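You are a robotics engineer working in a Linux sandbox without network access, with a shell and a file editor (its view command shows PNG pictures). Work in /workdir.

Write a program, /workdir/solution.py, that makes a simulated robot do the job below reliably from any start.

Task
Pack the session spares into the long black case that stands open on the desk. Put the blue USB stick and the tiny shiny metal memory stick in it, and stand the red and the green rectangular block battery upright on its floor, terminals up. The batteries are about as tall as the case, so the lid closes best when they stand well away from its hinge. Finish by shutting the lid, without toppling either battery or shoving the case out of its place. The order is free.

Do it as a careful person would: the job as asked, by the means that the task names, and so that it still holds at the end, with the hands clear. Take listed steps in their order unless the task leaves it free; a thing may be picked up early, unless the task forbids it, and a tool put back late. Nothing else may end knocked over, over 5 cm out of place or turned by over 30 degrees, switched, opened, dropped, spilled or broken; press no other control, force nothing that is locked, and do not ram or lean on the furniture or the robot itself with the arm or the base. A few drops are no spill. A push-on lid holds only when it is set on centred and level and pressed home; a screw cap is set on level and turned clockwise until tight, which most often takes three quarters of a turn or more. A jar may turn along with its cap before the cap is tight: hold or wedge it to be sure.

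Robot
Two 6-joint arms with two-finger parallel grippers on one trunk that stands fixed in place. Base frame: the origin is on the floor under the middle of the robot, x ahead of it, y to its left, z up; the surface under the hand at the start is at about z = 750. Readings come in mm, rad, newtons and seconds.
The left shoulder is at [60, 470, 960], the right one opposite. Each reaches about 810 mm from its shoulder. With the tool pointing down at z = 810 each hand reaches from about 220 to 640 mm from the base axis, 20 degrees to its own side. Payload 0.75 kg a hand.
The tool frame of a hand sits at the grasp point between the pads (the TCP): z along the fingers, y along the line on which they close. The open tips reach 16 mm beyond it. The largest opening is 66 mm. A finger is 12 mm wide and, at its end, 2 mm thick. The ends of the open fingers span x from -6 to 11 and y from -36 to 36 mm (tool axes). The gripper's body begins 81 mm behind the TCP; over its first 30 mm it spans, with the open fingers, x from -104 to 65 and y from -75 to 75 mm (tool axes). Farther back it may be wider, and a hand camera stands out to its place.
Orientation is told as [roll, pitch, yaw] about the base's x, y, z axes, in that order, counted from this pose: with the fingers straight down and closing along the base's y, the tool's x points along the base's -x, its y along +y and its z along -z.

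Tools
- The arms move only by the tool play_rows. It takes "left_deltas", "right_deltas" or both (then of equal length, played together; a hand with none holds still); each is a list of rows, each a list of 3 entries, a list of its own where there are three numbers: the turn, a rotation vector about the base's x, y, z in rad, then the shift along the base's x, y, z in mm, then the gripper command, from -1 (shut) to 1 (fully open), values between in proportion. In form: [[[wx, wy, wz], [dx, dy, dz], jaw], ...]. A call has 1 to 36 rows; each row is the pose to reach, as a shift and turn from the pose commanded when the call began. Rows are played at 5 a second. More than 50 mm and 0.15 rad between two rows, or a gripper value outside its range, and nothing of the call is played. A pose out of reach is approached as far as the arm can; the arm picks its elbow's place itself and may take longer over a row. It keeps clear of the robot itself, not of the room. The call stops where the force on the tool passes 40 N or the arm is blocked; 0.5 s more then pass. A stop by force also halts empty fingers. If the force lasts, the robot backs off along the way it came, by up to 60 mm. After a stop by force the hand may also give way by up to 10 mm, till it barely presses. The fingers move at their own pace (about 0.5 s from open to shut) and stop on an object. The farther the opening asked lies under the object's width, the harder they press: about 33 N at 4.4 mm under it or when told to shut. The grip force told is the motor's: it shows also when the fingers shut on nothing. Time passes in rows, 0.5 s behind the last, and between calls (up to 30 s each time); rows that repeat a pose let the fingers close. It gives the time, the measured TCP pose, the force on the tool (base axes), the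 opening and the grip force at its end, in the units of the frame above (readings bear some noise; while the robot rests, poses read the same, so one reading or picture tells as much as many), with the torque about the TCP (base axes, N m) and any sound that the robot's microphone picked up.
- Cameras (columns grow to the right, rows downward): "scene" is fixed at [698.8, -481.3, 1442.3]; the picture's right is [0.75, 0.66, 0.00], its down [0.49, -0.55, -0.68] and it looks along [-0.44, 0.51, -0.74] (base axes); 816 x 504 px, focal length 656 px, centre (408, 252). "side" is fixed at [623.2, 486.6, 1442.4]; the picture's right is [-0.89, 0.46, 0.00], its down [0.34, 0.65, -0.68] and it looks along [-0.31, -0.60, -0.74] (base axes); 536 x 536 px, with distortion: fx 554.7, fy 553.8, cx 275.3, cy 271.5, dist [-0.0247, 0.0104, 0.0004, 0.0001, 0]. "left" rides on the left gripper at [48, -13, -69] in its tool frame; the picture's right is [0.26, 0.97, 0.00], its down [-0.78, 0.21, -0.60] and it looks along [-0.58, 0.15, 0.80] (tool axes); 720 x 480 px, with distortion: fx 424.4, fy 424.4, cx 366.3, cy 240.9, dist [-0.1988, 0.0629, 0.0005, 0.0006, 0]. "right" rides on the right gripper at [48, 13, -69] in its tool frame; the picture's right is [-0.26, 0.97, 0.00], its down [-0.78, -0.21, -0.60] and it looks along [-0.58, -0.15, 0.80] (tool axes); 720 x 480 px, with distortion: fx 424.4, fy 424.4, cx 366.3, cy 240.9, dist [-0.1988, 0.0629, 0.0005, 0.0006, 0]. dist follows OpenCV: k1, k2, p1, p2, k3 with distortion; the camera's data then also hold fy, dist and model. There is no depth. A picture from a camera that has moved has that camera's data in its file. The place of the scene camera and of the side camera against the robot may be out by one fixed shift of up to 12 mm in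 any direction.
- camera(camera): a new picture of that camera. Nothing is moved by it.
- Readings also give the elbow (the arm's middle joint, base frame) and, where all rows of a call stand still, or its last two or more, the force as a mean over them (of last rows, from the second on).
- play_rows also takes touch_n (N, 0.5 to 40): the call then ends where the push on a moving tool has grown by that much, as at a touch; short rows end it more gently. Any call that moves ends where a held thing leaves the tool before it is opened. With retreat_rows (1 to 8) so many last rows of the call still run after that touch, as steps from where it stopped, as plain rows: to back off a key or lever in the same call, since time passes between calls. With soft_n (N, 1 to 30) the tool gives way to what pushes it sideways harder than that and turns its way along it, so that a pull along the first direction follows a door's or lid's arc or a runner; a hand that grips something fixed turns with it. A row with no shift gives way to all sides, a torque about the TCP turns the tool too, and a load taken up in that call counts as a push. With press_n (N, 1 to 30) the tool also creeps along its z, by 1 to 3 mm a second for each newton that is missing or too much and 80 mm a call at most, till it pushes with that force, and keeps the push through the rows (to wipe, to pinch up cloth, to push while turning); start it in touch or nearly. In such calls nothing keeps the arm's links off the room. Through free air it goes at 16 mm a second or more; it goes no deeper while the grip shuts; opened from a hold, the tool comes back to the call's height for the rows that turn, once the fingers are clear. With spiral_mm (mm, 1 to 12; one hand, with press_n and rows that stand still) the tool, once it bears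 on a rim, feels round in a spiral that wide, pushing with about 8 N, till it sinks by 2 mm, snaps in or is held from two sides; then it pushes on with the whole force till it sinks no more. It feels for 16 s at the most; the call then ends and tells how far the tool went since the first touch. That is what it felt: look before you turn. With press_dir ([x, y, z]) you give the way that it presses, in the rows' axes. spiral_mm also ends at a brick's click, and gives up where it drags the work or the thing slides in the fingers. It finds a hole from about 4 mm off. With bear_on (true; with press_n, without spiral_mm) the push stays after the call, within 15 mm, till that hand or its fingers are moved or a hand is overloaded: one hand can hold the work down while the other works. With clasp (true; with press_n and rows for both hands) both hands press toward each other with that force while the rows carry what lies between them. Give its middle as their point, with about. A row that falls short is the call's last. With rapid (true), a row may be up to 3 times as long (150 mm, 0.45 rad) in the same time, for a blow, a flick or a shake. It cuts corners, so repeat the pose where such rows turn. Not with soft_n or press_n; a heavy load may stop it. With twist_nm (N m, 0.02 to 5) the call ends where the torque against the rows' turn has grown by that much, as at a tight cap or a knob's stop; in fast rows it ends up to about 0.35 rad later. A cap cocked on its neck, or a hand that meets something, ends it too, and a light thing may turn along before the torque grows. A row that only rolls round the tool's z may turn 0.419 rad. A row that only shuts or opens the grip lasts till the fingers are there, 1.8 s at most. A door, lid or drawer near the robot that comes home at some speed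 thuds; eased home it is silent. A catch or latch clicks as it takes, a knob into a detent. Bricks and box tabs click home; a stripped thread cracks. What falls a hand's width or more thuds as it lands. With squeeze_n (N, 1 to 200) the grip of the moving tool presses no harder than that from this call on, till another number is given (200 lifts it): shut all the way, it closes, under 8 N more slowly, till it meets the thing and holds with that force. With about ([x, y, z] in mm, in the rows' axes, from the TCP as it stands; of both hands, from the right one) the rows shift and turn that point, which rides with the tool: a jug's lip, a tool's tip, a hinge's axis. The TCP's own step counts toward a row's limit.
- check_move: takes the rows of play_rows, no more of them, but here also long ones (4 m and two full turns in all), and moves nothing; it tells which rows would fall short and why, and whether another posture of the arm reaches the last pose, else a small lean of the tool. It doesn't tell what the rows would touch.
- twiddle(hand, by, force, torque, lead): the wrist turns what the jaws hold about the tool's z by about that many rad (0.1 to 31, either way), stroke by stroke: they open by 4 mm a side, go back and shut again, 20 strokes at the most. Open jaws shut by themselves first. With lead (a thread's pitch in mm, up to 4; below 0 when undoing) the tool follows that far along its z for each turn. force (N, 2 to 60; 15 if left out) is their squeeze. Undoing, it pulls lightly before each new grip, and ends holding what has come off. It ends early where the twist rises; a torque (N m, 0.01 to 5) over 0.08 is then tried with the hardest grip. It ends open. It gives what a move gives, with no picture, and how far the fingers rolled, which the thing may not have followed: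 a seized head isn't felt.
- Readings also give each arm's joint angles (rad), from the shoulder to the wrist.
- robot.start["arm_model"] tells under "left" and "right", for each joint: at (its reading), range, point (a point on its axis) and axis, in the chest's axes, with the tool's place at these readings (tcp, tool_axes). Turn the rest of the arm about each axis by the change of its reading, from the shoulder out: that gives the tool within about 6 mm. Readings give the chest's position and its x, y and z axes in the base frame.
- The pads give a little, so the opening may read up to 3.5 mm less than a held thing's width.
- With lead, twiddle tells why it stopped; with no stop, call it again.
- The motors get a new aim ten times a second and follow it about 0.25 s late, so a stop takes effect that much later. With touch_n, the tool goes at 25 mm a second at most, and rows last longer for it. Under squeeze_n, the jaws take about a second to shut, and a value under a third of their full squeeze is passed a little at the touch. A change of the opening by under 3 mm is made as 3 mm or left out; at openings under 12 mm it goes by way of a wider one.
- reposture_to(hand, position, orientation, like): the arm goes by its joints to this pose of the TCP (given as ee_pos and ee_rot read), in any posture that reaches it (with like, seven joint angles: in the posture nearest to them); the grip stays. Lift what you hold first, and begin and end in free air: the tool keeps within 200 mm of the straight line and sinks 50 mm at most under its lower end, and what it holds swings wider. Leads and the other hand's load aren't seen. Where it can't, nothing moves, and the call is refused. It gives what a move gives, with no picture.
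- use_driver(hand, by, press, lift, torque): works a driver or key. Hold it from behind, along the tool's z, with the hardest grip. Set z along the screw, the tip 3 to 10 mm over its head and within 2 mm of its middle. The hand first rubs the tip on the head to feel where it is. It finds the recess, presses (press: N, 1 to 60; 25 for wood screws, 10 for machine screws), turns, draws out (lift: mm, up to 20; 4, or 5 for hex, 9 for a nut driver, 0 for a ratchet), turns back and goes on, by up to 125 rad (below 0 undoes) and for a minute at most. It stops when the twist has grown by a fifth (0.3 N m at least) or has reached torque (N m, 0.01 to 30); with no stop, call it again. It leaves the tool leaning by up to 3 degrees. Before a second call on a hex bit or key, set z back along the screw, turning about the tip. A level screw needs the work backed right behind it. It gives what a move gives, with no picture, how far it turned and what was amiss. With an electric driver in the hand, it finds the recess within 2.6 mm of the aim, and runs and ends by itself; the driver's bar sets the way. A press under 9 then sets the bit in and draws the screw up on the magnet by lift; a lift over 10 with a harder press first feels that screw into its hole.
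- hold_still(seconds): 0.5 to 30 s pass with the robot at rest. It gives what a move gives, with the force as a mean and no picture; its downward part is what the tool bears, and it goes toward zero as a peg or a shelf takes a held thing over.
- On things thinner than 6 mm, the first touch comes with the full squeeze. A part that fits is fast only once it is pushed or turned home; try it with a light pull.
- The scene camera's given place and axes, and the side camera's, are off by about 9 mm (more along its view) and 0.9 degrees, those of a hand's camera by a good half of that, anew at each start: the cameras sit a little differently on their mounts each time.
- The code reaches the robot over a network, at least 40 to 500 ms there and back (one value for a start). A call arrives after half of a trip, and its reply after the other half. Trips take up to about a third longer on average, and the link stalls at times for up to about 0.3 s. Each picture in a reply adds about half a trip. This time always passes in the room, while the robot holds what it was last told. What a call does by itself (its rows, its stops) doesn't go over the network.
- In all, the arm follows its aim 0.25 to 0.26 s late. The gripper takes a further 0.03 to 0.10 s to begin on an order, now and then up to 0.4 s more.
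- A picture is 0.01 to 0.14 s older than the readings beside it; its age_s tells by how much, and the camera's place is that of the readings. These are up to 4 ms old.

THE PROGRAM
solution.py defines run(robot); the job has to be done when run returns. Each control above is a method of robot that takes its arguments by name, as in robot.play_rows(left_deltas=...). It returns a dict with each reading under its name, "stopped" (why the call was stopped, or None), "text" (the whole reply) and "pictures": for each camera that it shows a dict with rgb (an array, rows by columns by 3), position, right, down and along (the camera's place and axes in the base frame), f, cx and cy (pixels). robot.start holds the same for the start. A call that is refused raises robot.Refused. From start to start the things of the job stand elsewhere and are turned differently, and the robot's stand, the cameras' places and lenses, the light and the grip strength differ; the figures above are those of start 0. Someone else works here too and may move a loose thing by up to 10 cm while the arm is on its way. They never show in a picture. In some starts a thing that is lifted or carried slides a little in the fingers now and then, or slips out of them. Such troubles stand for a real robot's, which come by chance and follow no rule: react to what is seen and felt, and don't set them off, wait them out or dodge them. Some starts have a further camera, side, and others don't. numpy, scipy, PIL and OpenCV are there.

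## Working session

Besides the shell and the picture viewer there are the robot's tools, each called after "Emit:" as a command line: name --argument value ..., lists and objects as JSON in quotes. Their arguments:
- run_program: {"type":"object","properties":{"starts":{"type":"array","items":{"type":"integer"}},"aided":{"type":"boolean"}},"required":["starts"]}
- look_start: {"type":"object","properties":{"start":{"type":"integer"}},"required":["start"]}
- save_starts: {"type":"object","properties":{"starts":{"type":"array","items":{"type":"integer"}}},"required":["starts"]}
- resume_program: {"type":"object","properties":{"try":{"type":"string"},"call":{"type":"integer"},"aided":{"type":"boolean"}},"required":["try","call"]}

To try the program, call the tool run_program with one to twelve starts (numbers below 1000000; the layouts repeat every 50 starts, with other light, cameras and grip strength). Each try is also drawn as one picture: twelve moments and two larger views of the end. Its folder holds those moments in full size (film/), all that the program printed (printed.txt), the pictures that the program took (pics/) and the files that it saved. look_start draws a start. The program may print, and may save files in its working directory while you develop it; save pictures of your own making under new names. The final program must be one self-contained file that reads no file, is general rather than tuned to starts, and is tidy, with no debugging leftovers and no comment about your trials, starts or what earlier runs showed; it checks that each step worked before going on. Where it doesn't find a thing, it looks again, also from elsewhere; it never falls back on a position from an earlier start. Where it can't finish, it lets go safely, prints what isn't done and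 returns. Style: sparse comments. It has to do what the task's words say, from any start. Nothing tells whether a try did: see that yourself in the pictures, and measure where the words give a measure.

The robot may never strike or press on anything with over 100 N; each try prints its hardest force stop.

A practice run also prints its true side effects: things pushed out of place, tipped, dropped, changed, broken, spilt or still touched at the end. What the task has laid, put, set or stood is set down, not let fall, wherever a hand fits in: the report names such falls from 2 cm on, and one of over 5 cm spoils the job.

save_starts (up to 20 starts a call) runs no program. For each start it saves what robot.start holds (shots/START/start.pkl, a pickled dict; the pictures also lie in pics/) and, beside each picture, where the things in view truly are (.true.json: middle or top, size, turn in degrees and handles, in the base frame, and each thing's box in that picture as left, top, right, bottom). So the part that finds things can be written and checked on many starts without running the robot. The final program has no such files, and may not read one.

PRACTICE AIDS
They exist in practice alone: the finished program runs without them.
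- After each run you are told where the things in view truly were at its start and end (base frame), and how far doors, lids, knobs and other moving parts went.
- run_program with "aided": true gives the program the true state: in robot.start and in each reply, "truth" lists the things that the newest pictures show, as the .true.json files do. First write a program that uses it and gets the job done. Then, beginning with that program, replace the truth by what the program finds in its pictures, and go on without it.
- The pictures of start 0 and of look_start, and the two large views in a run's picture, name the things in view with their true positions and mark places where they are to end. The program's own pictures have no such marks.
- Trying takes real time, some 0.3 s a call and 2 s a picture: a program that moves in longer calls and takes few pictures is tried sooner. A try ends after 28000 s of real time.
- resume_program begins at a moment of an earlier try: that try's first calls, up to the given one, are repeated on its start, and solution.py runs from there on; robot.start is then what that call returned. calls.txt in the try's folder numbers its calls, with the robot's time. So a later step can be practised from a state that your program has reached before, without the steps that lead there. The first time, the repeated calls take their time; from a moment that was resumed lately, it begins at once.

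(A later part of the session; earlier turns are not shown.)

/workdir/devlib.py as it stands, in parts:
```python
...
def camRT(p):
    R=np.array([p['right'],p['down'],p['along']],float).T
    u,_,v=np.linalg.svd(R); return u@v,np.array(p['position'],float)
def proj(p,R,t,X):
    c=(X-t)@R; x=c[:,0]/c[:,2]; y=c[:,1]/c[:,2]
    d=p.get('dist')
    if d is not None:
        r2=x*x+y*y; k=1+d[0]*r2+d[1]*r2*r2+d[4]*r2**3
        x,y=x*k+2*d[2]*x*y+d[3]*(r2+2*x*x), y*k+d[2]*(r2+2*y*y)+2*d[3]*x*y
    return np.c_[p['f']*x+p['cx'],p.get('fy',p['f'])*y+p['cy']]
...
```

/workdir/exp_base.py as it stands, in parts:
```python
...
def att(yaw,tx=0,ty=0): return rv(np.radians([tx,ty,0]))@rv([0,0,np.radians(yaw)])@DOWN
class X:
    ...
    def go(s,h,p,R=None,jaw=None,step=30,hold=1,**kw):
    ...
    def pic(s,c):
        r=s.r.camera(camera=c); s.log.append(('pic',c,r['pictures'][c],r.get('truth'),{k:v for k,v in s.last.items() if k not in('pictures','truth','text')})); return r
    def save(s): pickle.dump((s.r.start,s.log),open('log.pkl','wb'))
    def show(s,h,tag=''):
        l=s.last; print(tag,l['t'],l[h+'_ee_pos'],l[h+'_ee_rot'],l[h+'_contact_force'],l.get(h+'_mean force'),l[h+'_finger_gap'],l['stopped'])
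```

View /workdir/dev/m.png

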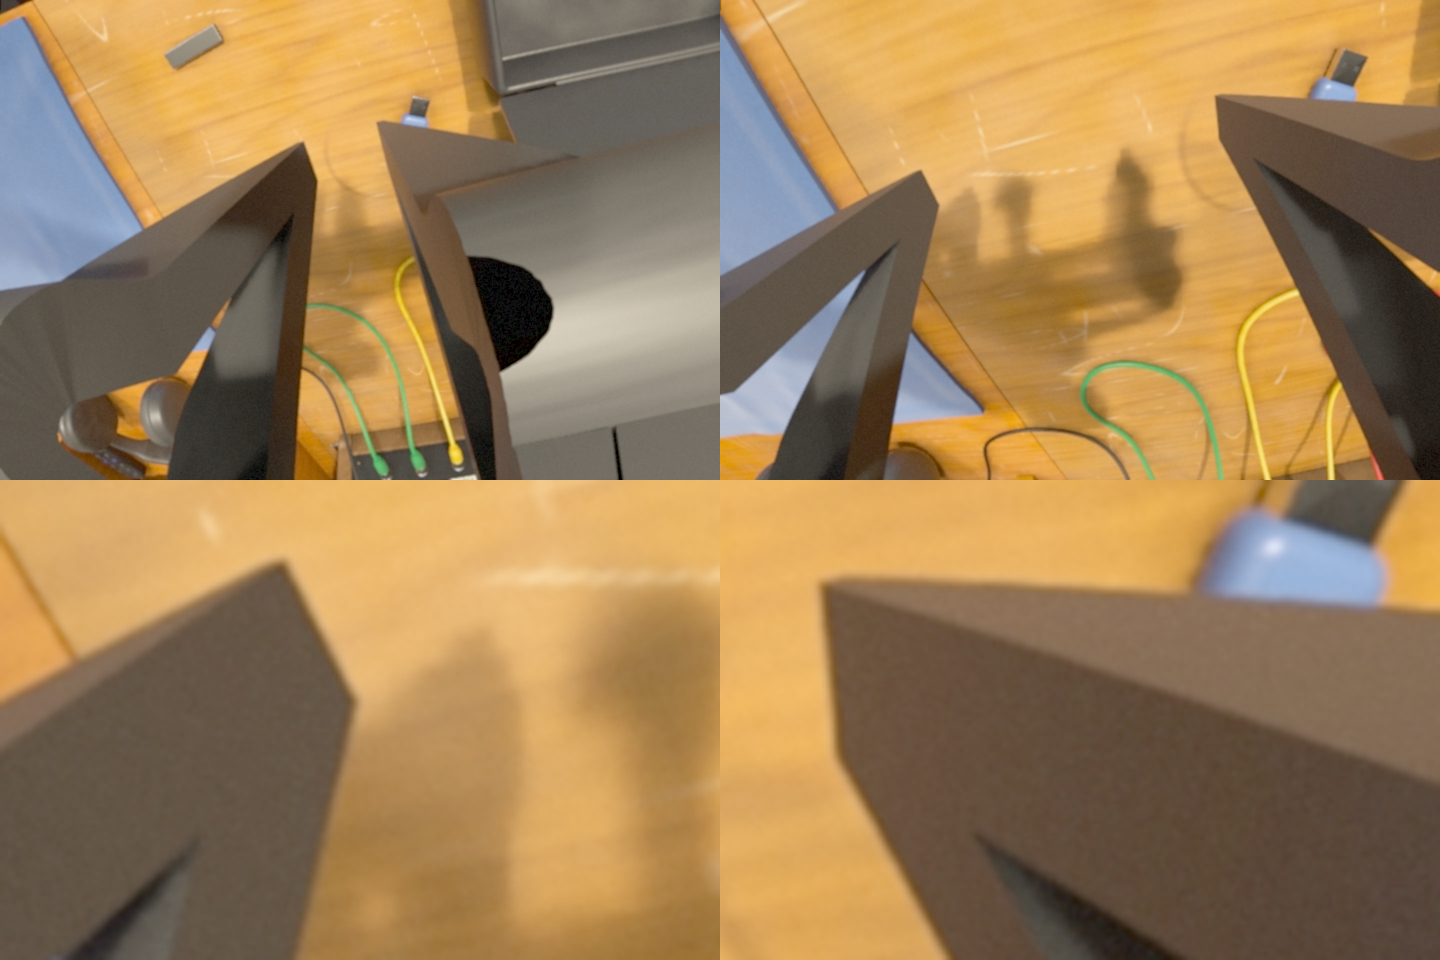

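View /workdir/dev/m2.png

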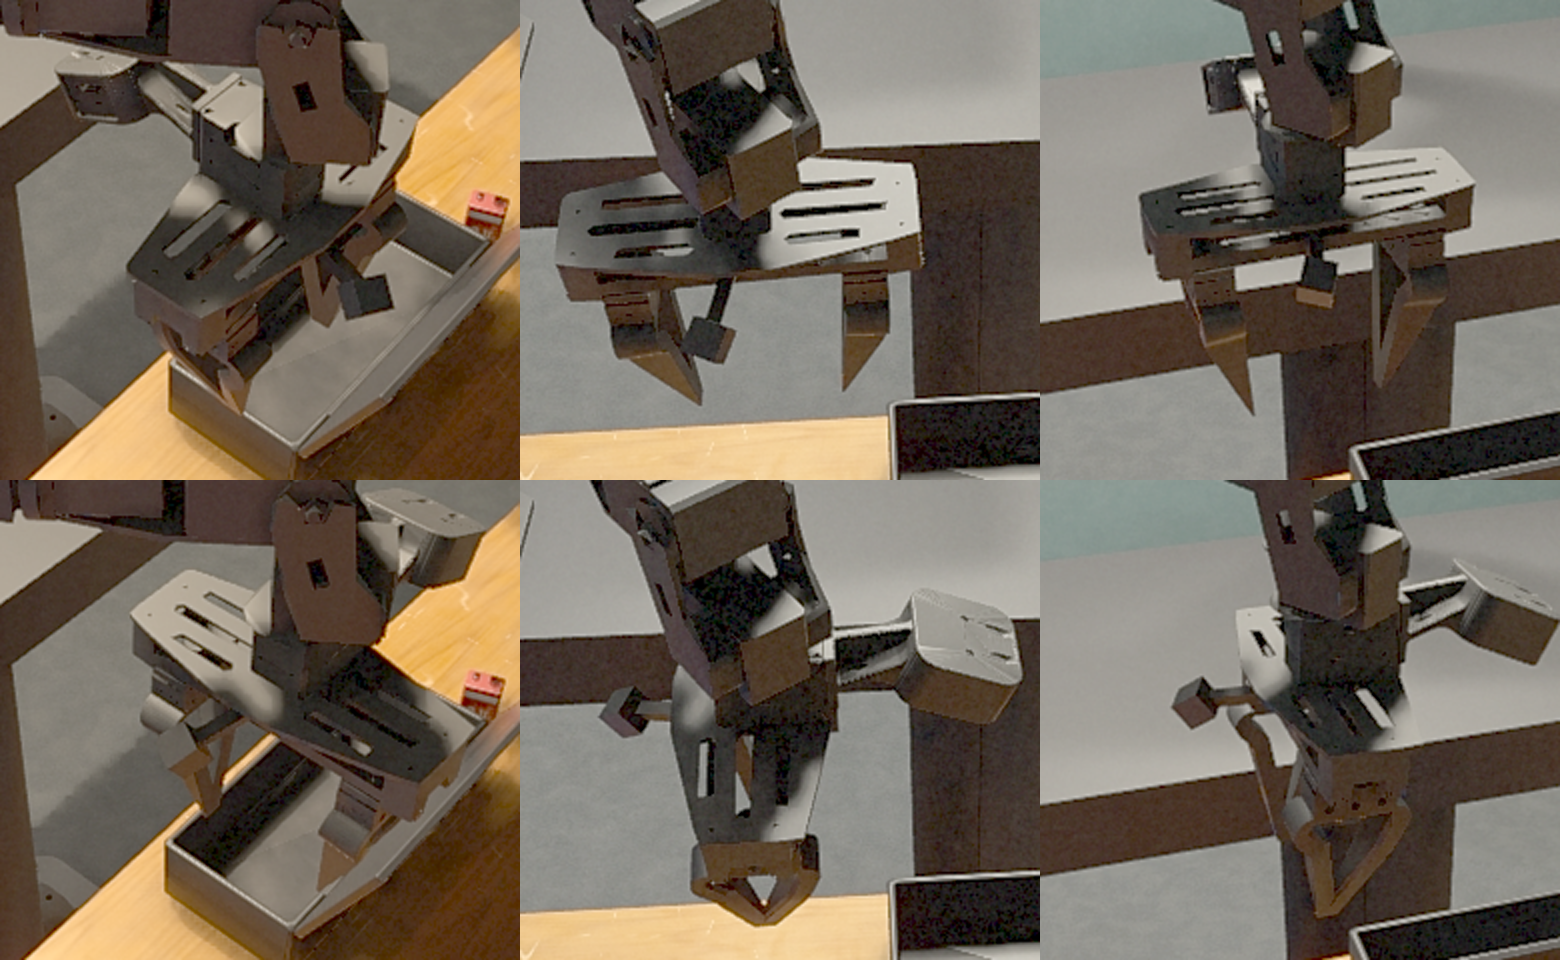

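```bash
cd /workdir; cat >> devlib.py <<'E'
def L(r):
    st,log=pickle.load(open(r+'/log.pkl','rb')); return st,[l for l in log if l[0]=='pic']
X0,Y0,NX,NY=220,-480,560,960
GX,GY=np.meshgrid(np.arange(NX)+X0,np.arange(NY)+Y0,indexing='ij')
GRID=np.c_[GX.ravel(),GY.ravel(),np.full(GX.size,750)].astype(np.float32)
def ortho(p,R,t):
    c=(GRID-t)@R; u=proj(p,R,t,GRID); H,W=p['rgb'].shape[:2]
    ok=(c[:,2]>10)&(np.hypot(c[:,0],c[:,1])<1.35*c[:,2])&(u[:,0]>1)&(u[:,0]<W-2)&(u[:,1]>1)&(u[:,1]<H-2)
    u=u.astype(np.float32).reshape(NX,NY,2)
    return cv2.remap(p['rgb'],u[...,0],u[...,1],cv2.INTER_LINEAR)*ok.reshape(NX,NY,1).astype(np.uint8),ok.reshape(NX,NY)
E
python3 - <<'E'
from devlib import *
st,P=L('runs/004_start5')
ims=[]
for i in (56,1,7,10,29,57):
    p=P[i][2]; o,ok=ortho(p,*camRT(p))
    g=np.log(o.astype(np.float32).mean(2)+8); m=ok.astype(np.float32)
    f=cv2.GaussianBlur(g,(0,0),1)-cv2.GaussianBlur(g*m,(0,0),5)/(cv2.GaussianBlur(m,(0,0),5)+1e-6)
    ims.append(np.clip(128+f*m*1500,0,255).astype(np.uint8)[40:500,60:900])
cv2.imwrite('dev/m.png',np.vstack([np.hstack(ims[k:k+2]) for k in(0,2,4)]))
E
```

```text
(no output)
```

View /workdir/dev/m.png

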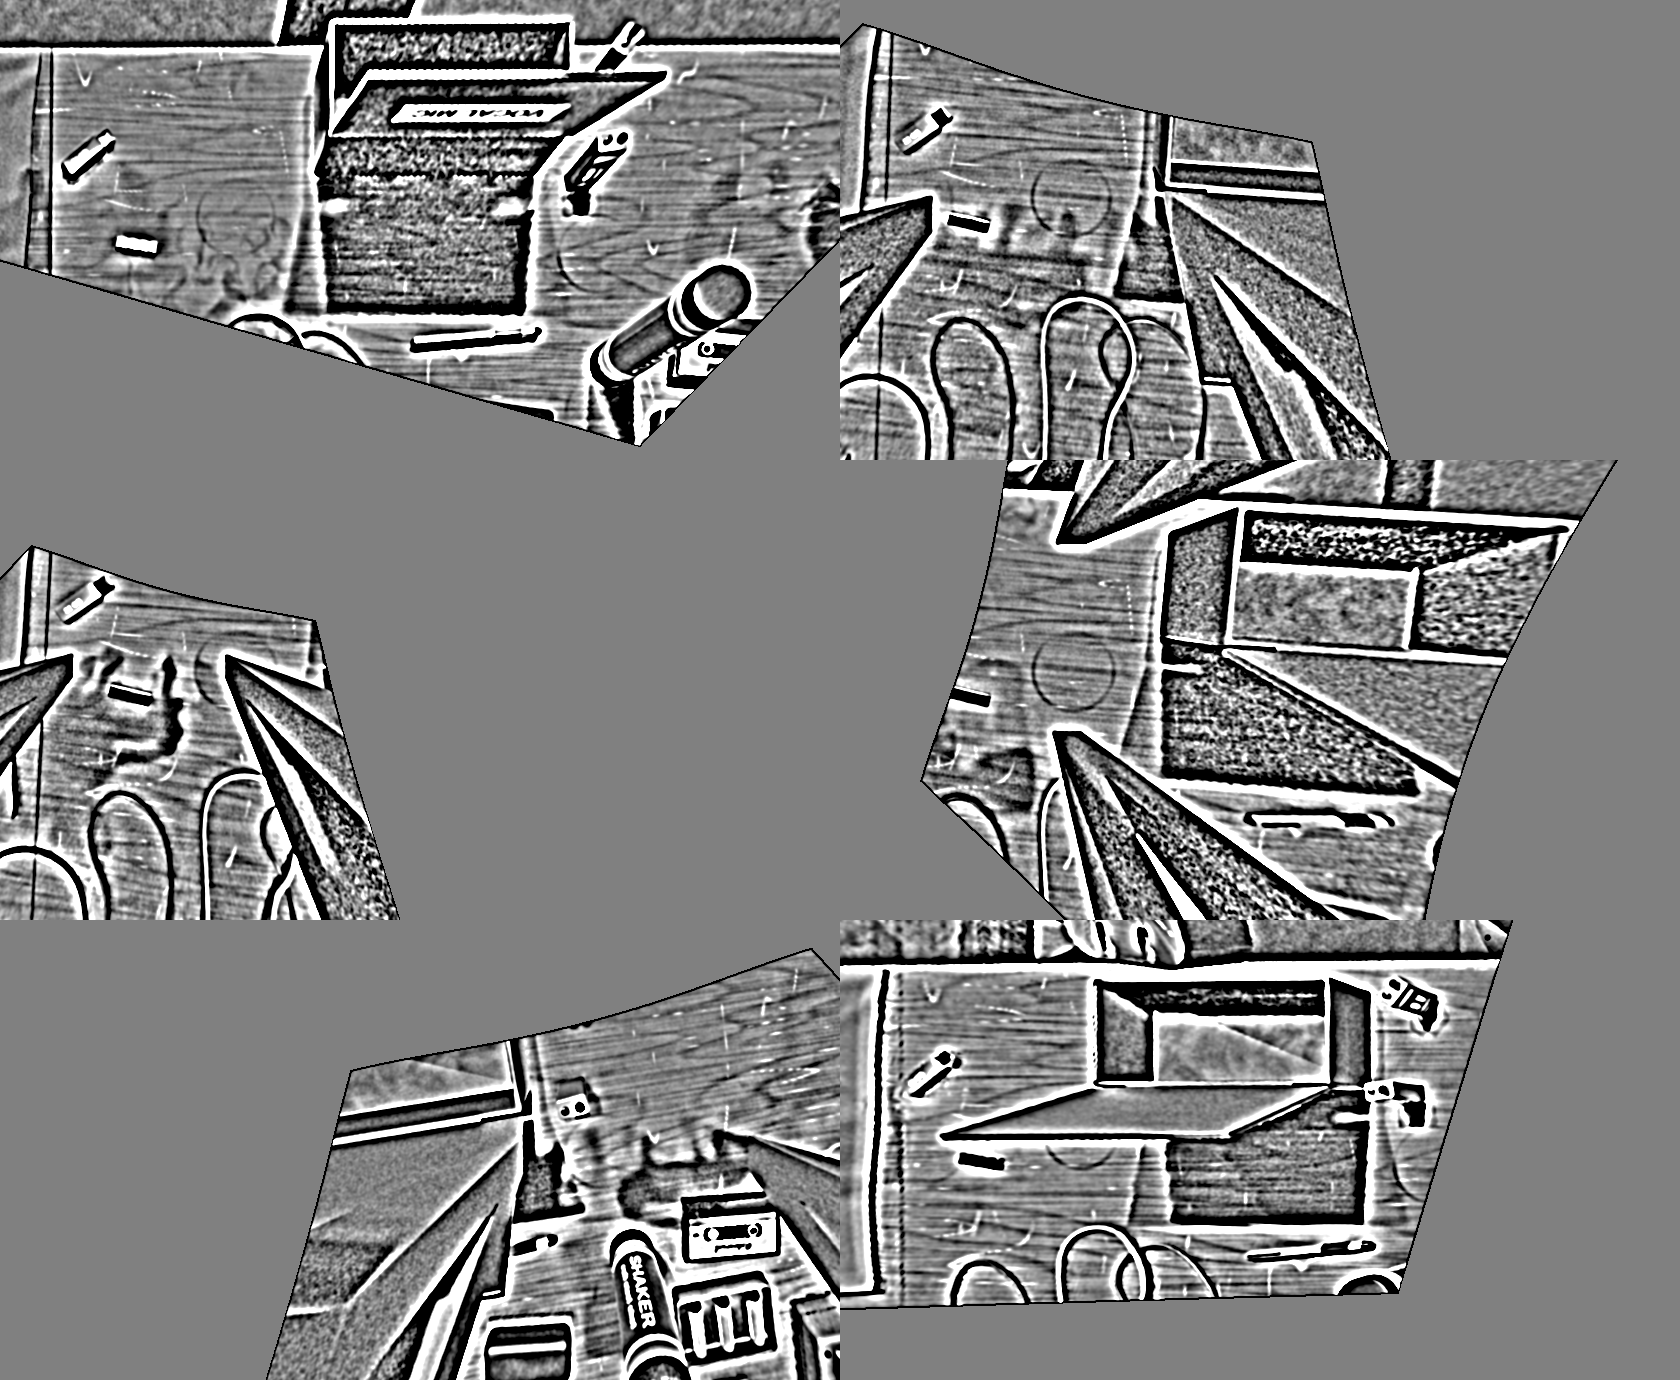

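```bash
cd /workdir; python3 - <<'E'
from devlib import *
ims=[]
for i,c in ((2,'scene'),(12,'scene'),(23,'right'),(7,'left')):
    s=pickle.load(open(f'shots/{i}/start.pkl','rb')); im=s['pictures'][c]['rgb']
    im=cv2.resize(im,(720,480)) if c=='scene' else im
    f=cv2.GaussianBlur(im.astype(np.float32),(0,0),1.0)
    l=np.log(f+3)
    a=l[...,0]-l[...,2]; b=(l[...,0]-l[...,1])
    ims.append(np.hstack([ (255*(im/255.)**.6).astype(np.uint8)[:,:,::-1],cv2.applyColorMap(np.clip((a+.5)/3*255,0,255).astype(np.uint8),cv2.COLORMAP_TURBO),cv2.applyColorMap(np.clip((b+.5)/2*255,0,255).astype(np.uint8),cv2.COLORMAP_TURBO)]))
cv2.imwrite('dev/m.png',cv2.resize(np.vstack(ims),None,fx=.75,fy=.75,interpolation=cv2.INTER_AREA))
for i in range(40):
    s=pickle.load(open(f'shots/{i}/start.pkl','rb')); o=str(i)
    for c in s['pictures']:
        f=s['pictures'][c]['rgb'].reshape(-1,3).astype(float); l=np.log(f+3)
        m=(l[:,0]-l[:,2]>.6)&(f[:,0]>80)
        o+=f" | {c[:2]} {np.median(f[m],0).astype(int)} {np.median(l[m,0]-l[m,2]):.2f} {np.median(l[m,0]-l[m,1]):.2f}"
    if i<25: print(o)
E
```

```text
0 | sc [176  94  25] 1.75 0.59 | ri [184 106  29] 1.66 0.52 | le [176 100  30] 1.63 0.52 | si [146  82  22] 1.69 0.54
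1 | sc [147  85  22] 1.77 0.51 | ri [193 110  31] 1.68 0.53 | le [179 107  33] 1.60 0.50 | si [159  91  28] 1.59 0.53
2 | sc [160  88  26] 1.67 0.56 | ri [209 121  36] 1.65 0.52 | le [163  99  32] 1.55 0.48 | si [145  81  23] 1.67 0.55
3 | sc [176 116  48] 1.24 0.42 | ri [183 106  31] 1.61 0.51 | le [162  93  31] 1.59 0.52 | si [149  83  25] 1.61 0.53
4 | sc [112  62  16] 1.74 0.56 | ri [196 115  34] 1.67 0.52 | le [192 108  34] 1.65 0.54 | si [152  87  24] 1.64 0.55
5 | sc [191 123  50] 1.28 0.44 | ri [181 108  35] 1.56 0.48 | le [155  92  31] 1.53 0.49 | si [196 111  35] 1.57 0.50
6 | sc [173 106  40] 1.29 0.47 | ri [193 113  33] 1.68 0.52 | le [167  98  34] 1.57 0.51 | si [153  87  26] 1.69 0.54
7 | sc [163  94  30] 1.58 0.52 | ri [161  95  26] 1.67 0.48 | le [145  81  22] 1.72 0.54 | si [179 109  37] 1.47 0.48
8 | sc [131  70  19] 1.78 0.58 | ri [190 108  28] 1.78 0.54 | le [171  98  29] 1.68 0.54 | si [164 103  44] 1.26 0.46
9 | sc [160  90  26] 1.66 0.54 | ri [161  92  25] 1.75 0.55 | le [216 122  41] 1.55 0.53 | si [174 101  30] 1.69 0.54
10 | sc [163  98  34] 1.46 0.48 | ri [170  96  26] 1.76 0.54 | le [189 102  28] 1.77 0.58 | si [173 100  29] 1.63 0.52
11 | sc [121  69  18] 1.71 0.52 | ri [188 108  29] 1.69 0.53 | le [168  96  32] 1.56 0.52 | si [154  95  38] 1.29 0.45
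12 | sc [154 106  45] 1.16 0.36 | ri [181 105  31] 1.64 0.51 | le [172  96  30] 1.62 0.55 | si [177  94  26] 1.75 0.57
13 | sc [205 126  51] 1.35 0.47 | ri [209 119  35] 1.66 0.54 | le [141  82  24] 1.67 0.52 | si [188 102  28] 1.74 0.59
14 | sc [169  99  33] 1.44 0.49 | ri [165  96  27] 1.70 0.53 | le [229 132  44] 1.52 0.50 | si [159 101  42] 1.23 0.44
15 | sc [159  89  27] 1.65 0.55 | ri [168  95  27] 1.70 0.55 | le [157  89  29] 1.61 0.53 | si [162 103  46] 1.23 0.45
16 | sc [129  75  20] 1.75 0.51 | ri [175 100  27] 1.75 0.54 | le [166  98  30] 1.62 0.50 | si [154  97  39] 1.33 0.47
17 | sc [171 102  41] 1.27 0.47 | ri [206 121  38] 1.52 0.49 | le [183 108  37] 1.48 0.48 | si [150  88  29] 1.45 0.49
18 | sc [151  83  23] 1.75 0.58 | ri [217 128  37] 1.58 0.49 | le [175 103  32] 1.61 0.51 | si [174 101  35] 1.46 0.51
19 | sc [140  79  27] 1.50 0.53 | ri [156  89  26] 1.70 0.53 | le [157  91  29] 1.61 0.51 | si [161  93  29] 1.62 0.52
20 | sc [150  84  23] 1.74 0.55 | ri [133  78  19] 1.79 0.52 | le [170  97  30] 1.63 0.52 | si [153  95  32] 1.42 0.46
21 | sc [141  84  26] 1.60 0.49 | ri [187 108  30] 1.73 0.53 | le [178  99  31] 1.68 0.56 | si [156 103  45] 1.15 0.40
22 | sc [141  81  22] 1.73 0.53 | ri [213 121  35] 1.66 0.53 | le [179 104  32] 1.59 0.51 | si [170 103  41] 1.39 0.49
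23 | sc [170 100  35] 1.49 0.51 | ri [179 101  30] 1.64 0.53 | le [182 114  40] 1.40 0.43 | si [165  93  34] 1.45 0.53
24 | sc [189 106  31] 1.63 0.53 | ri [175  96  26] 1.80 0.57 | le [188 112  38] 1.52 0.49 | si [149  94  40] 1.23 0.44
```

View /workdir/dev/m.png

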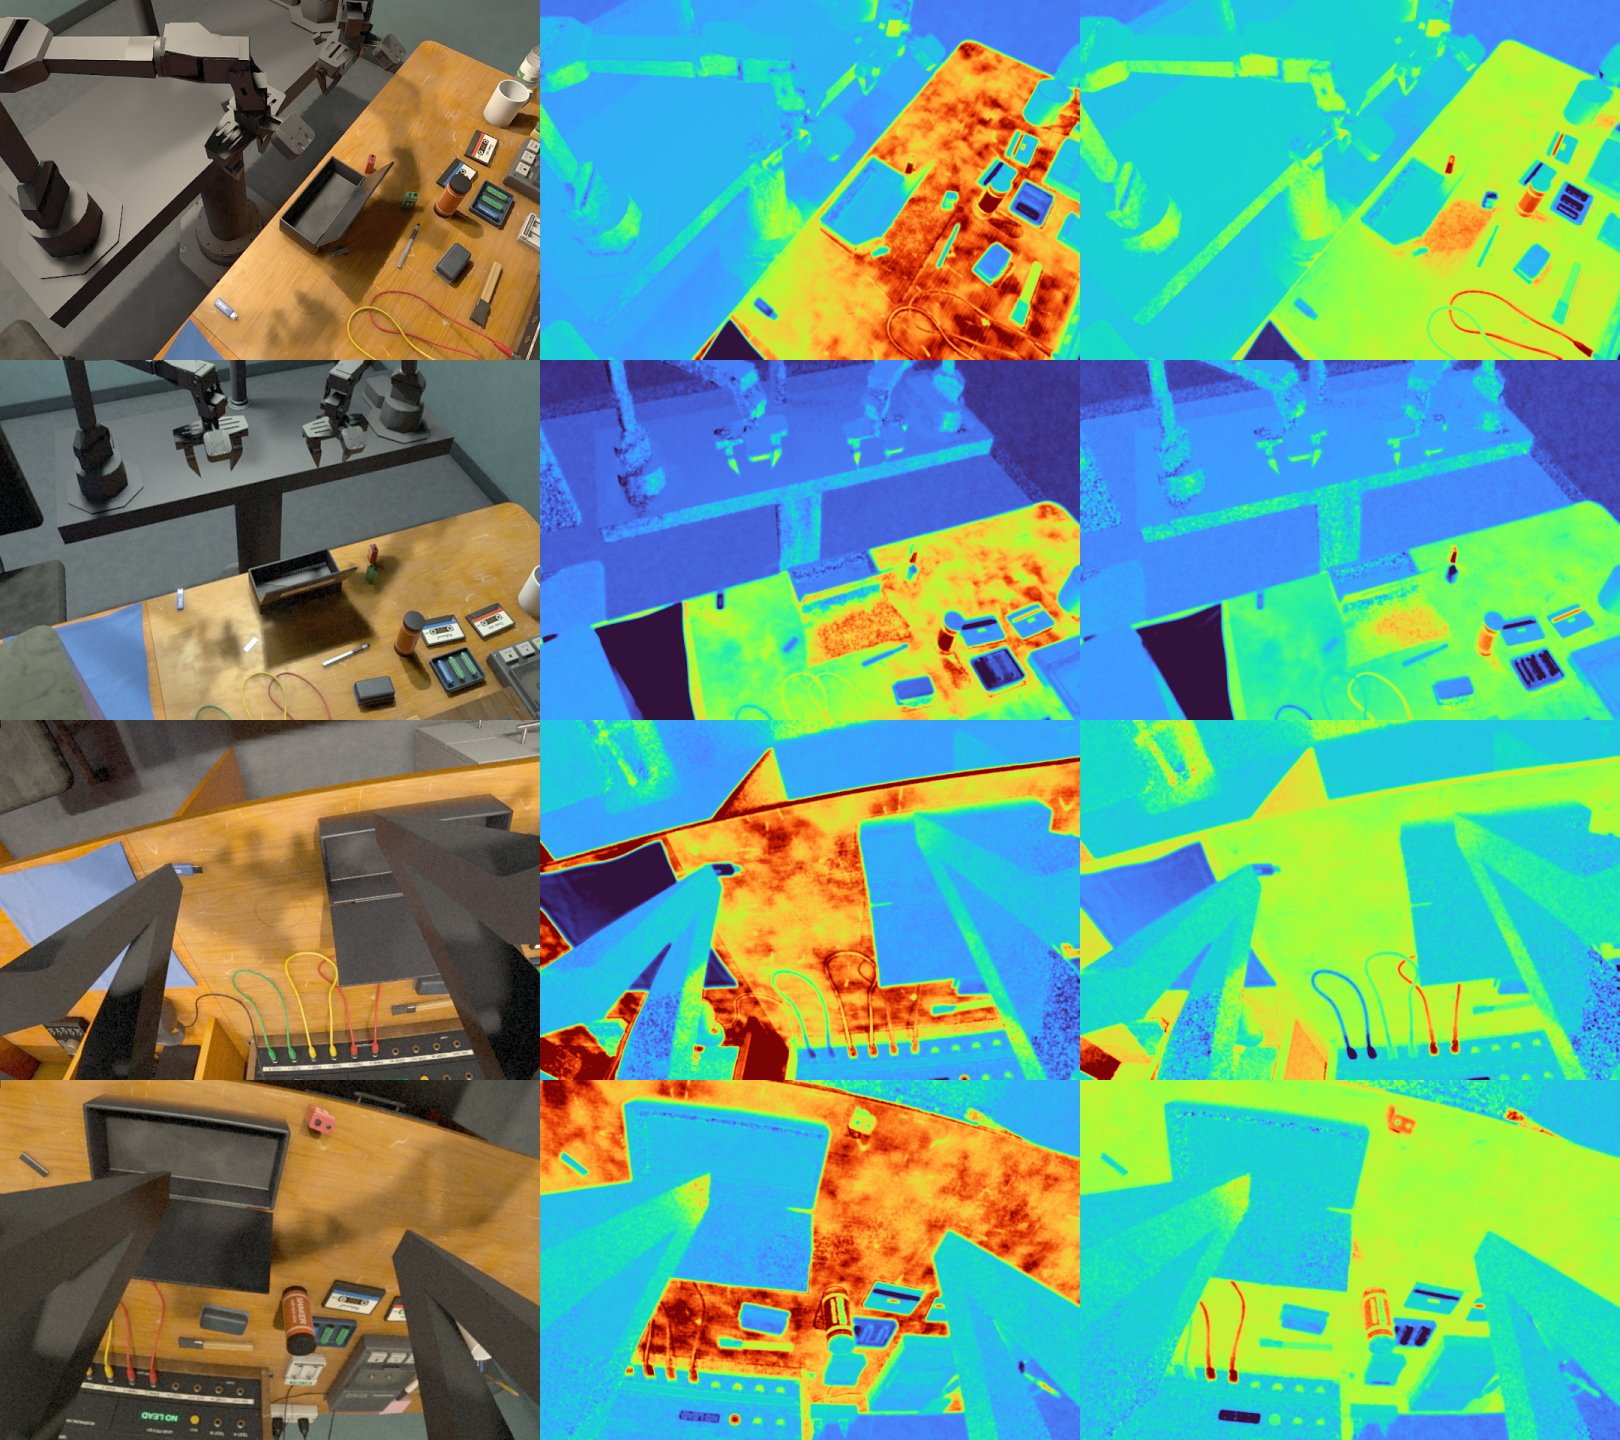

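```bash
cd /workdir; cat > ba0.py <<'E'
from devlib import *
import sys,time
def undist(p,u):
    K=np.array([[p['f'],0,p['cx']],[0,p.get('fy',p['f']),p['cy']],[0,0,1]])
    d=np.array(p.get('dist',np.zeros(5)),float)
    x=cv2.undistortPointsIter(np.array(u,float).reshape(-1,1,2),K,d,None,None,(3,30,1e-9)).reshape(-1,2)
    return np.c_[x,np.ones(len(x))]
def B(a,s): return cv2.GaussianBlur(a,(0,0),s)
def disk(r): return cv2.getStructuringElement(cv2.MORPH_ELLIPSE,(2*r+1,2*r+1))
def grain(p,R,t):
    sc=(t[2]-750)/p['f']
    q=dict(p); q['rgb']=B(p['rgb'].astype(np.float32),max(.3,.45/sc))
    o,ok=ortho(q,R,t)
    l=np.log(B(o,1)+3); a=l[...,0]-l[...,2]; b=l[...,0]-l[...,1]
    m=((a>0.95)&(b>.24*a)&(b<.3+.33*a)&ok&(o[...,0]>14)).astype(np.uint8)
    m=cv2.morphologyEx(m,cv2.MORPH_CLOSE,disk(1))
    m=cv2.erode(m,disk(3)).astype(np.float32)
    d=np.hypot(GX-t[0],GY-t[1]); m*=d<2.2*(t[2]-750)
    g=np.log(o[...,0]+o[...,1]+o[...,2]+10)
    f=(B(g*m,.8)/(B(m,.8)+1e-4)-B(g*m,3)/(B(m,3)+1e-4))*m
    s=np.sqrt(B(f*f,6)/(B(m,6)+1e-4))+.004
    return np.clip(f/s,-3,3).astype(np.float32),m
def match(A,Bb,rad,half=20,stride=20):
    (fa,ma),(fb,mb)=A,Bb
    cov=cv2.blur(ma*mb,(2*half,2*half)); out=[]
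    for i in range(half+rad,NX-half-rad,stride):
        for j in range(half+rad,NY-half-rad,stride):
            if cov[i,j]<.6: continue
            c=cv2.matchTemplate(fb[i-half-rad:i+half+rad+1,j-half-rad:j+half+rad+1]+1e-3,fa[i-half:i+half+1,j-half:j+half+1],cv2.TM_CCORR_NORMED)
            _,v,_,(x,y)=cv2.minMaxLoc(c)
            if v<.35 or not(0<x<2*rad and 0<y<2*rad): continue
            n=c[y-1:y+2,x-1:x+2].astype(float)
            g=np.array([n[2,1]-n[0,1],n[1,2]-n[1,0]])/2
            h=(n[2,2]+n[0,0]-n[0,2]-n[2,0])/4
            H=-np.array([[n[2,1]+n[0,1]-2*v,h],[h,n[1,2]+n[1,0]-2*v]])
            if np.linalg.eigvalsh(H)[0]<.006: continue
            d=np.linalg.solve(H,g)
            if abs(d).max()>1.2: continue
            out.append([i+X0,j+Y0,i+X0+y-rad+d[0],j+Y0+x-rad+d[1],v,*np.linalg.cholesky(H).T.ravel()])
    return np.array(out).reshape(-1,9)
def hit(R,t,r):
    d=r@R.T; s=(750-t[2])/d[:,2]; P=t+d*s[:,None]
    Pr=np.zeros((len(r),2,3)); Pr[:,0,0]=Pr[:,1,1]=1; Pr[:,:,2]=-d[:,:2]/d[:,2:]
    v=P-t; Sk=np.zeros((len(r),3,3)); Sk[:,0,1]=v[:,2];Sk[:,0,2]=-v[:,1];Sk[:,1,0]=-v[:,2];Sk[:,1,2]=v[:,0];Sk[:,2,0]=v[:,1];Sk[:,2,1]=-v[:,0]
    return P[:,:2],np.concatenate([Pr@Sk,Pr],2)
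def solve(V,M,its=6,c=1.0):
    n=len(V)
    for it in range(its):
        H=np.zeros((6*n,6*n)); g=np.zeros(6*n); rs=[]
        for i,v in enumerate(V):
            e=np.r_[Rot.from_matrix(v['R']@v['R0'].T).as_rotvec(),v['t']-v['t0']]; w=1/v['sig']**2
            H[6*i:6*i+6,6*i:6*i+6]+=np.diag(w); g[6*i:6*i+6]+=w*e
        for (i,j),(ri,rj,W) in M.items():
            pi,Ji=hit(V[i]['R'],V[i]['t'],ri); pj,Jj=hit(V[j]['R'],V[j]['t'],rj)
            e=np.einsum('nab,nb->na',W,pi-pj); J=W@np.concatenate([Ji,-Jj],2)
            r2=(e*e).sum(1); w=1/(1+r2/c**2)
            ix=np.r_[6*i:6*i+6,6*j:6*j+6]
            H[np.ix_(ix,ix)]+=np.einsum('n,nai,naj->ij',w,J,J); g[ix]+=np.einsum('n,nai,na->i',w,J,e); rs+=list(np.sqrt(r2))
        dx=-np.linalg.solve(H,g).reshape(n,6)
        for v,d in zip(V,dx): v['R']=Rot.from_rotvec(d[:3]).as_matrix()@v['R']; v['t']=v['t']+d[3:]
    return np.median(rs),np.sqrt(np.diag(np.linalg.inv(H))).reshape(n,6)
def pair(V,i,j,rad,thr,minn=10):
    m=match(V[i]['g'],V[j]['g'],rad)
    if len(m)<minn: return None
    Hm,ok=cv2.findHomography(m[:,:2],m[:,2:4],cv2.RANSAC,thr)
    if Hm is None or ok.sum()<max(minn,.3*len(m)): return None
    m=m[ok.ravel()>0]; ray=lambda v,P:(np.c_[P,np.full(len(P),750)]-v['t'])@v['R']
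    return ray(V[i],m[:,:2]),ray(V[j],m[:,2:4]),m[:,5:].reshape(-1,2,2)*4
def run(path):
    st,P=L(path); V=[]
    P=[('pic',c,st['pictures'][c],None,st) for c in('scene','side')]+[p for p in P if p[1] in('left','right')]
    for _,c,p,tr,rd in P:
        R,t=camRT(p); V.append(dict(c=c,p=p,rd=rd,tr=tr,R0=R,t0=t,R=R,t=t,sig=np.r_[[.01]*3,[7]*3] if c in('scene','side') else np.r_[[.06]*3,[10]*3]))
    for rad,thr in((30,3),(16,2),(5,1.5)):
        t0=time.time()
        for v in V: v['g']=grain(v['p'],v['R'],v['t'])
        sm=np.array([v['g'][1][::4,::4].ravel() for v in V]); ov=sm@sm.T; np.fill_diagonal(ov,0); M={}
        for i in range(len(V)):
            for j in list(np.argsort(-ov[i])[:6])+[0,1]:
                k=(max(i,j),min(i,j))
                if i!=j and k not in M: M[k]=pair(V,*k,rad,thr)
        M={k:m for k,m in M.items() if m is not None}
        r,sd=solve(V,M,10)
        print(rad,len(M),r,time.time()-t0)
    for i,v in enumerate(V):
        v['n']=sum(len(m[0]) for k,m in M.items() if i in k); v['sd']=sd[i]; del v['g']
    pickle.dump((st,V),open(path+'/ba.pkl','wb'))
    return V
if __name__=='__main__':
    for path in sys.argv[1:]:
        V=run(path)
E
python3 ba0.py runs/004_start0 runs/004_start3 runs/004_start5; python3 - <<'E'
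from devlib import *
st,V=pickle.load(open('runs/004_start0/ba.pkl','rb'))
for i,v in enumerate(V):
    o=''
    if v['c'] in('left','right'):
        tcp=np.array(v['rd'][v['c']+'_ee_pos']); o=v['t']+v['R']@v['R0'].T@(tcp-v['t0'])-tcp
    print(i,v['c'][0],v['n'],np.degrees(Rot.from_matrix(v['R']@v['R0'].T).as_rotvec()).round(1),(v['t']-v['t0']).round(1),o)
E
```

```text
30 266 0.2779257233084972 7.365169048309326
16 279 0.2633724503215256 16.03555679321289
5 285 0.2624810145742981 12.769260883331299
30 296 0.31107779665900803 7.8096184730529785
16 301 0.23642896085594475 15.55820345878601
5 301 0.23161592332631706 14.255088806152344
30 271 0.34291147853404275 6.9213480949401855
16 309 0.23141327678490145 16.676122665405273
5 310 0.22705003705579113 13.353254079818726
0 s 3137 [-0.4  1.   0.4] [ -6.1  13.2 -21.8] 
1 s 3815 [ 0.6 -0.6  0. ] [ -1.7  -8.6 -20.5] 
2 r 2133 [ 0.7 -0.4 -0. ] [ 10.7   7.7 -10.8] [ 11.18   8.52 -10.6 ]
3 r 2665 [ 0.6 -0.5 -0.1] [ 8.3  9.3 -9.7] [ 8.92 10.02 -9.37]
4 r 1124 [ 0.6 -0.5 -0.1] [ 8.4  9.4 -9.7] [ 9.01 10.07 -9.36]
5 r 417 [ 0.7 -0.5 -0. ] [ 8.4  9.1 -9.5] [ 9.01  9.9  -9.21]
6 r 700 [ 0.7 -0.5 -0. ] [ 8.3  9.3 -9.5] [ 8.94 10.09 -9.21]
7 r 1638 [ 0.6 -0.5 -0.1] [ 8.4  9.4 -9.7] [ 9.04 10.11 -9.37]
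8 r 1089 [ 0.6 -0.6 -0.1] [ 7.6 11.2 -7.6] [ 8.33 11.77 -7.23]
9 r 841 [ 0.6 -0.6 -0.1] [ 7.8 10.8 -6.1] [ 8.47 11.39 -5.71]
10 r 368 [ 0.6 -0.7 -0.1] [ 6.2  4.4 -4.9] [ 6.96  5.06 -5.01]
11 r 660 [ 0.4 -0.6 -0.2] [ 4.5 16.6 -6.2] [ 5.32 16.98 -5.64]
12 r 602 [ 0.3 -0.7 -0.1] [-3.6 19.1 -7.4] [-2.64 19.39 -6.96]
13 r 338 [ 0.3 -0.9 -0.1] [-10.1  15.   -6.9] [-8.98 15.42 -7.07]
14 r 175 [ 0.5 -0.5 -0.2] [-10.2   7.4  -9.3] [-9.51  8.12 -9.59]
15 r 122 [ 0.6 -0.5 -0.1] [-10.5   4.9  -9.2] [-9.96  5.63 -9.42]
16 r 592 [ 0.3 -0.6 -0.1] [ -4.1  17.  -10.3] [-3.33 17.34 -9.89]
17 r 338 [ 0.3 -0.6  0.1] [ -3.4  14.3 -12.5] [ -2.68  14.76 -12.21]
18 r 184 [ 0.5 -0.4 -0. ] [  3.9  12.3 -10.4] [ 4.49 12.86 -9.94]
19 r 636 [ 0.7 -0.4  0.1] [ 8.7  5.8 -9.7] [ 9.25  6.71 -9.54]
20 r 607 [ 0.8 -0.4  0.3] [ 6.7  7.4 -5.6] [ 7.15  8.42 -5.23]
21 r 1102 [ 0.4 -0.6 -0.4] [ 8.  10.6 -6.8] [ 8.72 10.76 -6.2 ]
22 r 1284 [ 0.5 -0.6 -0.2] [  6.6  10.  -10.8] [  7.45  10.57 -10.54]
23 r 640 [ 0.7 -0.7 -0. ] [ 5.1  5.6 -7.4] [ 5.95  6.41 -7.35]
24 r 1723 [ 0.6 -0.6 -0.2] [ 9.9 11.1 -7.9] [10.55 11.66 -7.5 ]
25 r 2424 [ 0.6 -0.6 -0.1] [ 8.4  9.3 -9.6] [ 9.06 10.04 -9.19]
26 l 1295 [-1.1 -3.2 -2.8] [  2.4  -8.1 -10.3] [  6.77 -11.93  -7.63]
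27 l 1714 [-0.3 -3.3 -3.2] [-1.  -8.8 -8.2] [  3.56 -11.97  -5.33]
28 l 841 [-0.2 -3.4 -3.2] [-1.2 -9.  -8.5] [  3.38 -12.13  -5.54]
29 l 791 [-0.2 -3.3 -3.3] [-1.1 -8.8 -8.2] [  3.48 -11.92  -5.36]
30 l 675 [-0.2 -3.3 -3.2] [-1.  -9.  -8.5] [  3.54 -12.12  -5.58]
31 l 1091 [-0.3 -3.3 -3.3] [-1.1 -8.8 -8. ] [  3.41 -11.96  -5.12]
32 l 558 [ 0.5 -3.2 -3.6] [ -2.1 -11.1  -6.9] [  2.34 -13.72  -3.99]
33 l 334 [ 0.3 -3.  -4. ] [ -2.1 -11.2  -4.9] [  2.13 -14.31  -2.14]
34 l 312 [ 0.1 -3.4 -4.1] [-4.4 -8.5 -3.3] [  2.45 -10.68  -1.36]
35 l 432 [ 0.5 -2.8 -4. ] [ -2.1 -13.9  -4.1] [ -0.15 -16.39  -2.15]
36 l 332 [ 1.3 -3.1 -3.5] [ -5.6 -16.4  -3.7] [ -4.91 -15.52  -4.23]
37 l 290 [ 1.6 -3.3 -3.6] [ -8.8 -16.2  -1.8] [ -7.48 -12.73  -4.44]
38 l 345 [ 1.5 -3.5 -3. ] [-10.  -12.3  -3.8] [-6.26 -8.04 -7.  ]
39 l 225 [ 0.7 -3.3 -2.8] [-9.  -9.4 -2.9] [-5.56 -6.3  -5.6 ]
40 l 600 [ 0.7 -3.  -2.7] [ -6.7 -14.6  -6.1] [ -5.18 -14.36  -6.05]
41 l 409 [-0.8 -3.4 -2.4] [ -5.8 -15.   -2.1] [ -2.46 -16.76  -0.79]
42 l 233 [-0.6 -2.9 -2.6] [ -2.4 -11.2  -7.1] [  0.14 -13.82  -4.65]
43 l 421 [-1.1 -3.2 -2.9] [-0.6 -7.2 -6.9] [  3.68 -11.07  -4.22]
44 l 308 [ 0.1 -3.1 -4. ] [-3.5 -9.5 -3.3] [ -0.35 -14.26   0.59]
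45 l 486 [ 1.1 -3.9 -2.8] [-3.  -8.5 -7.8] [ 0.89 -9.71 -4.62]
46 l 964 [-0.  -3.3 -2.8] [ -2.9 -10.1  -9.9] [  2.07 -11.69  -8.11]
47 l 463 [ 0.6 -3.5 -3.4] [-5.5 -8.9 -6.2] [  0.71 -10.59  -3.5 ]
48 l 729 [-0.1 -3.1 -3.9] [  0.3 -10.4  -6.4] [  4.84 -13.85  -3.73]
49 l 1560 [-0.2 -3.4 -3.2] [-0.9 -9.3 -8.8] [  3.57 -12.45  -5.79]/workdir/devlib.py:38: RuntimeWarning: overflow encountered in cast
  u=u.astype(np.float32).reshape(NX,NY,2)
```

```bash
cd /workdir; python3 - <<'E'
s=open('ba0.py').read()
s=s.replace("""            r2=(e*e).sum(1)""","""            hh=V[i]['t'][2]+V[j]['t'][2]-1500; J[:,:,5]-=e/hh; J[:,:,11]-=e/hh
            r2=(e*e).sum(1)""")
open('ba0.py','w').write(s)
E
python3 ba0.py runs/004_start0 runs/004_start3 runs/004_start5 2>/dev/null >/dev/null; cat > fit0.py <<'E'
from devlib import *
import sys
JI=[0,1,3,4,5,6]
def axes(m,q):
    R=np.eye(3); t=np.array([0,0,960.]); A=[];P=[]
    for k in JI:
        a=np.array(m['axis'][k]);a=a/np.linalg.norm(a); p=np.array(m['point'][k])
        A.append(R@a);P.append(R@p+t)
        Rk=Rot.from_rotvec(a*(q[k]-m['at'][k])).as_matrix(); t=t+R@(p-Rk@p); R=R@Rk
    return np.array(A),np.array(P),R@m['tcp']+t,R@np.array(m['tool_axes']).T
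for path in sys.argv[1:]:
    st,V=pickle.load(open(path+'/ba.pkl','rb'))
    W=[v for v in V if v['c'] in('left','right')]
    for v in W:
        v['A'],v['P'],v['tcp'],v['Rt']=axes(st['arm_model'][v['c']],v['rd'][v['c']+'_joint angles'])
        v['Rt']=Rot.from_euler('xyz',v['rd'][v['c']+'_ee_rot']).as_matrix()@np.diag([-1,1,-1])
        com=v['tcp']-v['Rt']@[25,0,110]
        v['g']=np.cross(com-v['P'],[0,0,-1.]); v['g']=(v['g']*v['A']).sum(1)/300
    print('fk err',np.abs([v['tcp']-v['rd'][v['c']+'_ee_pos'] for v in W]).max(0))
    def res(x,sig=True):
        out=[]
        for v in W:
            a=x[4:22] if v['c']=='left' else x[22:]
            d=a[:6]+a[6:12]*v['g']; R,t=v['R0'],v['t0']
            t=t+v['Rt']@a[15:18]; R=Rot.from_rotvec(v['Rt']@a[12:15]).as_matrix()@R
            for k in range(5,-1,-1):
                Q=Rot.from_rotvec(v['A'][k]*d[k]).as_matrix(); R=Q@R; t=Q@(t-v['P'][k])+v['P'][k]
            G=Rot.from_rotvec([0,0,x[2]]).as_matrix(); c=np.array([450,0,750])
            out.append(np.r_[np.degrees(Rot.from_matrix(G@v['R']@R.T).as_rotvec()),G@(v['t']-c)*(1+x[3])+c+[x[0],x[1],0]-t])
        out=np.array(out)
        if not sig: return out
        pr=np.r_[[.05]*6,[.02]*6,[.006]*3,[4]*3]
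        return np.r_[(out/[.2,.2,.2,1,1,1]).ravel(),x[4:22]/pr,x[22:]/pr]
    r=least_squares(res,np.zeros(40),x_scale='jac'); x=r.x
    print(path,'gauge',x[:2],np.degrees(x[2]),x[3])
    for h,a in(('L',x[4:22]),('R',x[22:])): print(h,'dq',np.degrees(a[:6]),'flex',np.degrees(a[6:12]),'mount',np.degrees(a[12:15]),a[15:])
    o=res(x,False); print('rms R',o[:24].std(0),'L',o[24:].std(0))
    if path.endswith('5'): print(o[:24].round(1))
E
python3 fit0.py runs/004_start0 runs/004_start3 runs/004_start5
```

```text
fk err [0.54 0.65 0.94]
runs/004_start0 gauge [ 3.97 -1.17] -0.39346552450217026 -0.004938928134450843
L dq [ 1.22  0.2   0.6  -2.4  -3.   -1.84] flex [-0.   -0.46  0.32  0.99  0.1  -0.11] mount [0.42 0.14 0.04] [-3.69 -1.98 -2.72]
R dq [-0.04 -0.07  0.17  0.06 -1.13  0.4 ] flex [ 0.    0.11 -0.   -0.39 -0.39 -0.04] mount [-0.07  0.12 -0.03] [-7.99  2.02 -0.82]
rms R [0.08 0.06 0.03 0.33 0.36 0.23] L [0.19 0.15 0.04 0.47 0.43 0.93]
fk err [0.75 0.64 0.81]
runs/004_start3 gauge [ 1.12 -0.04] 0.4528513961006073 0.010327488375474071
L dq [-1.15 -0.09  0.18  2.67  1.97 -0.59] flex [-0.   -0.05 -0.32 -0.06  0.08  0.13] mount [ 0.08  0.16 -0.01] [-2.86  3.43  2.8 ]
R dq [-1.48 -0.12  0.12  3.55  1.97 -3.14] flex [ 0.    0.03 -0.46 -0.26  0.14  0.07] mount [-0.03 -0.29 -0.04] [-2.39 -1.26 -3.65]
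rms R [0.09 0.07 0.05 0.43 0.51 0.37] L [0.06 0.07 0.04 0.45 0.48 0.48]
fk err [0.55 0.51 0.62]
runs/004_start5 gauge [0.17 1.57] -0.25141222074577685 -0.012181786781550475
L dq [ 1.54  0.18  0.33 -4.06 -0.89 -5.65] flex [-0.    0.05 -0.44  0.16  0.07 -0.04] mount [-0.15  0.02  0.1 ] [ 2.33 -2.49  0.68]
R dq [ 0.91  0.18 -0.21 -2.13 -1.1  -2.23] flex [-0.    0.27  0.09 -0.62 -0.4   0.03] mount [ 0.04 -0.09 -0.05] [-4.61 -0.24  4.71]
rms R [0.09 0.08 0.09 0.47 0.44 0.47] L [0.04 0.07 0.03 0.45 0.27 0.22]
[[-0.  -0.   0.1 -0.7  0.5  0.2]
 [-0.   0.   0.  -0.3  0.1  0. ]
 [-0.   0.   0.  -0.1 -0.  -0. ]
 [-0.   0.  -0.  -0.4  0.4 -0.3]
 [-0.  -0.  -0.  -0.4  0.5 -0.4]
 [-0.  -0.   0.  -0.6  0.3 -0.2]
 [ 0.  -0.  -0.1 -0.1  0.1 -0.1]
 [ 0.  -0.  -0.1  0.1 -0.8 -0.4]
 [-0.1 -0.1 -0.2  0.3 -0.7 -0.5]
 [-0.  -0.  -0.2  0.5 -0.6 -0.1]
 [-0.   0.  -0.   0.1 -0.2  0. ]
 [-0.1 -0.1 -0.  -0.3  0.  -0.2]
 [ 0.  -0.  -0.  -0.4  0.   0.4]
 [-0.1 -0.1  0.1 -0.2  0.2  0.6]
 [-0.   0.   0.1  0.4  0.2  0.3]
 [-0.2  0.2  0.1  1.3  0.3  0.7]
 [-0.1  0.   0.1  0.6  0.8 -0. ]
 [-0.1 -0.   0.1  0.1  0.6 -0.8]
 [-0.3 -0.  -0.1  0.9  0.4 -0.2]
 [ 0.1 -0.2 -0.1  0.3  1.1  0.3]
 [ 0.2 -0.1 -0.  -0.3 -0.1  0.9]
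 [ 0.1 -0.1 -0.   0.1 -0.6  1.2]
 [-0.1  0.  -0.2 -0.2 -0.2 -0.8]
 [-0.   0.   0.  -0.4  0.3 -0.3]]
```

```bash
cd /workdir; sed -i "s/def show(s,h,tag=''):/def show(s,h,tag=''):\n        l=s.last; open('out.txt','a').write(str((tag,l['t'],l[h+'_ee_pos'],l[h+'_contact_force'],l[h+'_finger_gap'],l['stopped'],l['text'].split('chest axes')[1][55:]))+'\\\\n')\n    def show2(s,h,tag=''):/" exp_base.py
cat > e2.py <<'E'
def run(robot):
    x=X(robot); h='right'
    c=np.array([t for t in robot.start['truth'] if t['name']=='microphone case'][0]['centre'])
    def lid():
        r=x.pic('scene'); 
        return [(t['name'][-4:],t.get('now'),t['centre']) for t in r['truth'] if t['name'] in('microphone case lid','microphone case')]
    x.go('left',[300,330,1000])
    x.go(h,[c[0]+125,-50,960],att(0),jaw=-1)
    x.go(h,[c[0]+125,-50,890],att(0)); x.show(h,lid())
    for dx in (100,90,80,70,60,50,40,30,20,10,0):
        x.go(h,[c[0]+dx,-50,890],att(0),step=4,hold=3); x.show(h,(dx,lid()))
    x.go(h,[c[0]+20,-50,960],att(0)); x.show(h,lid())
    x.save()
E
cat exp_base.py e2.py > solution.py
```

```text
(no output)
```

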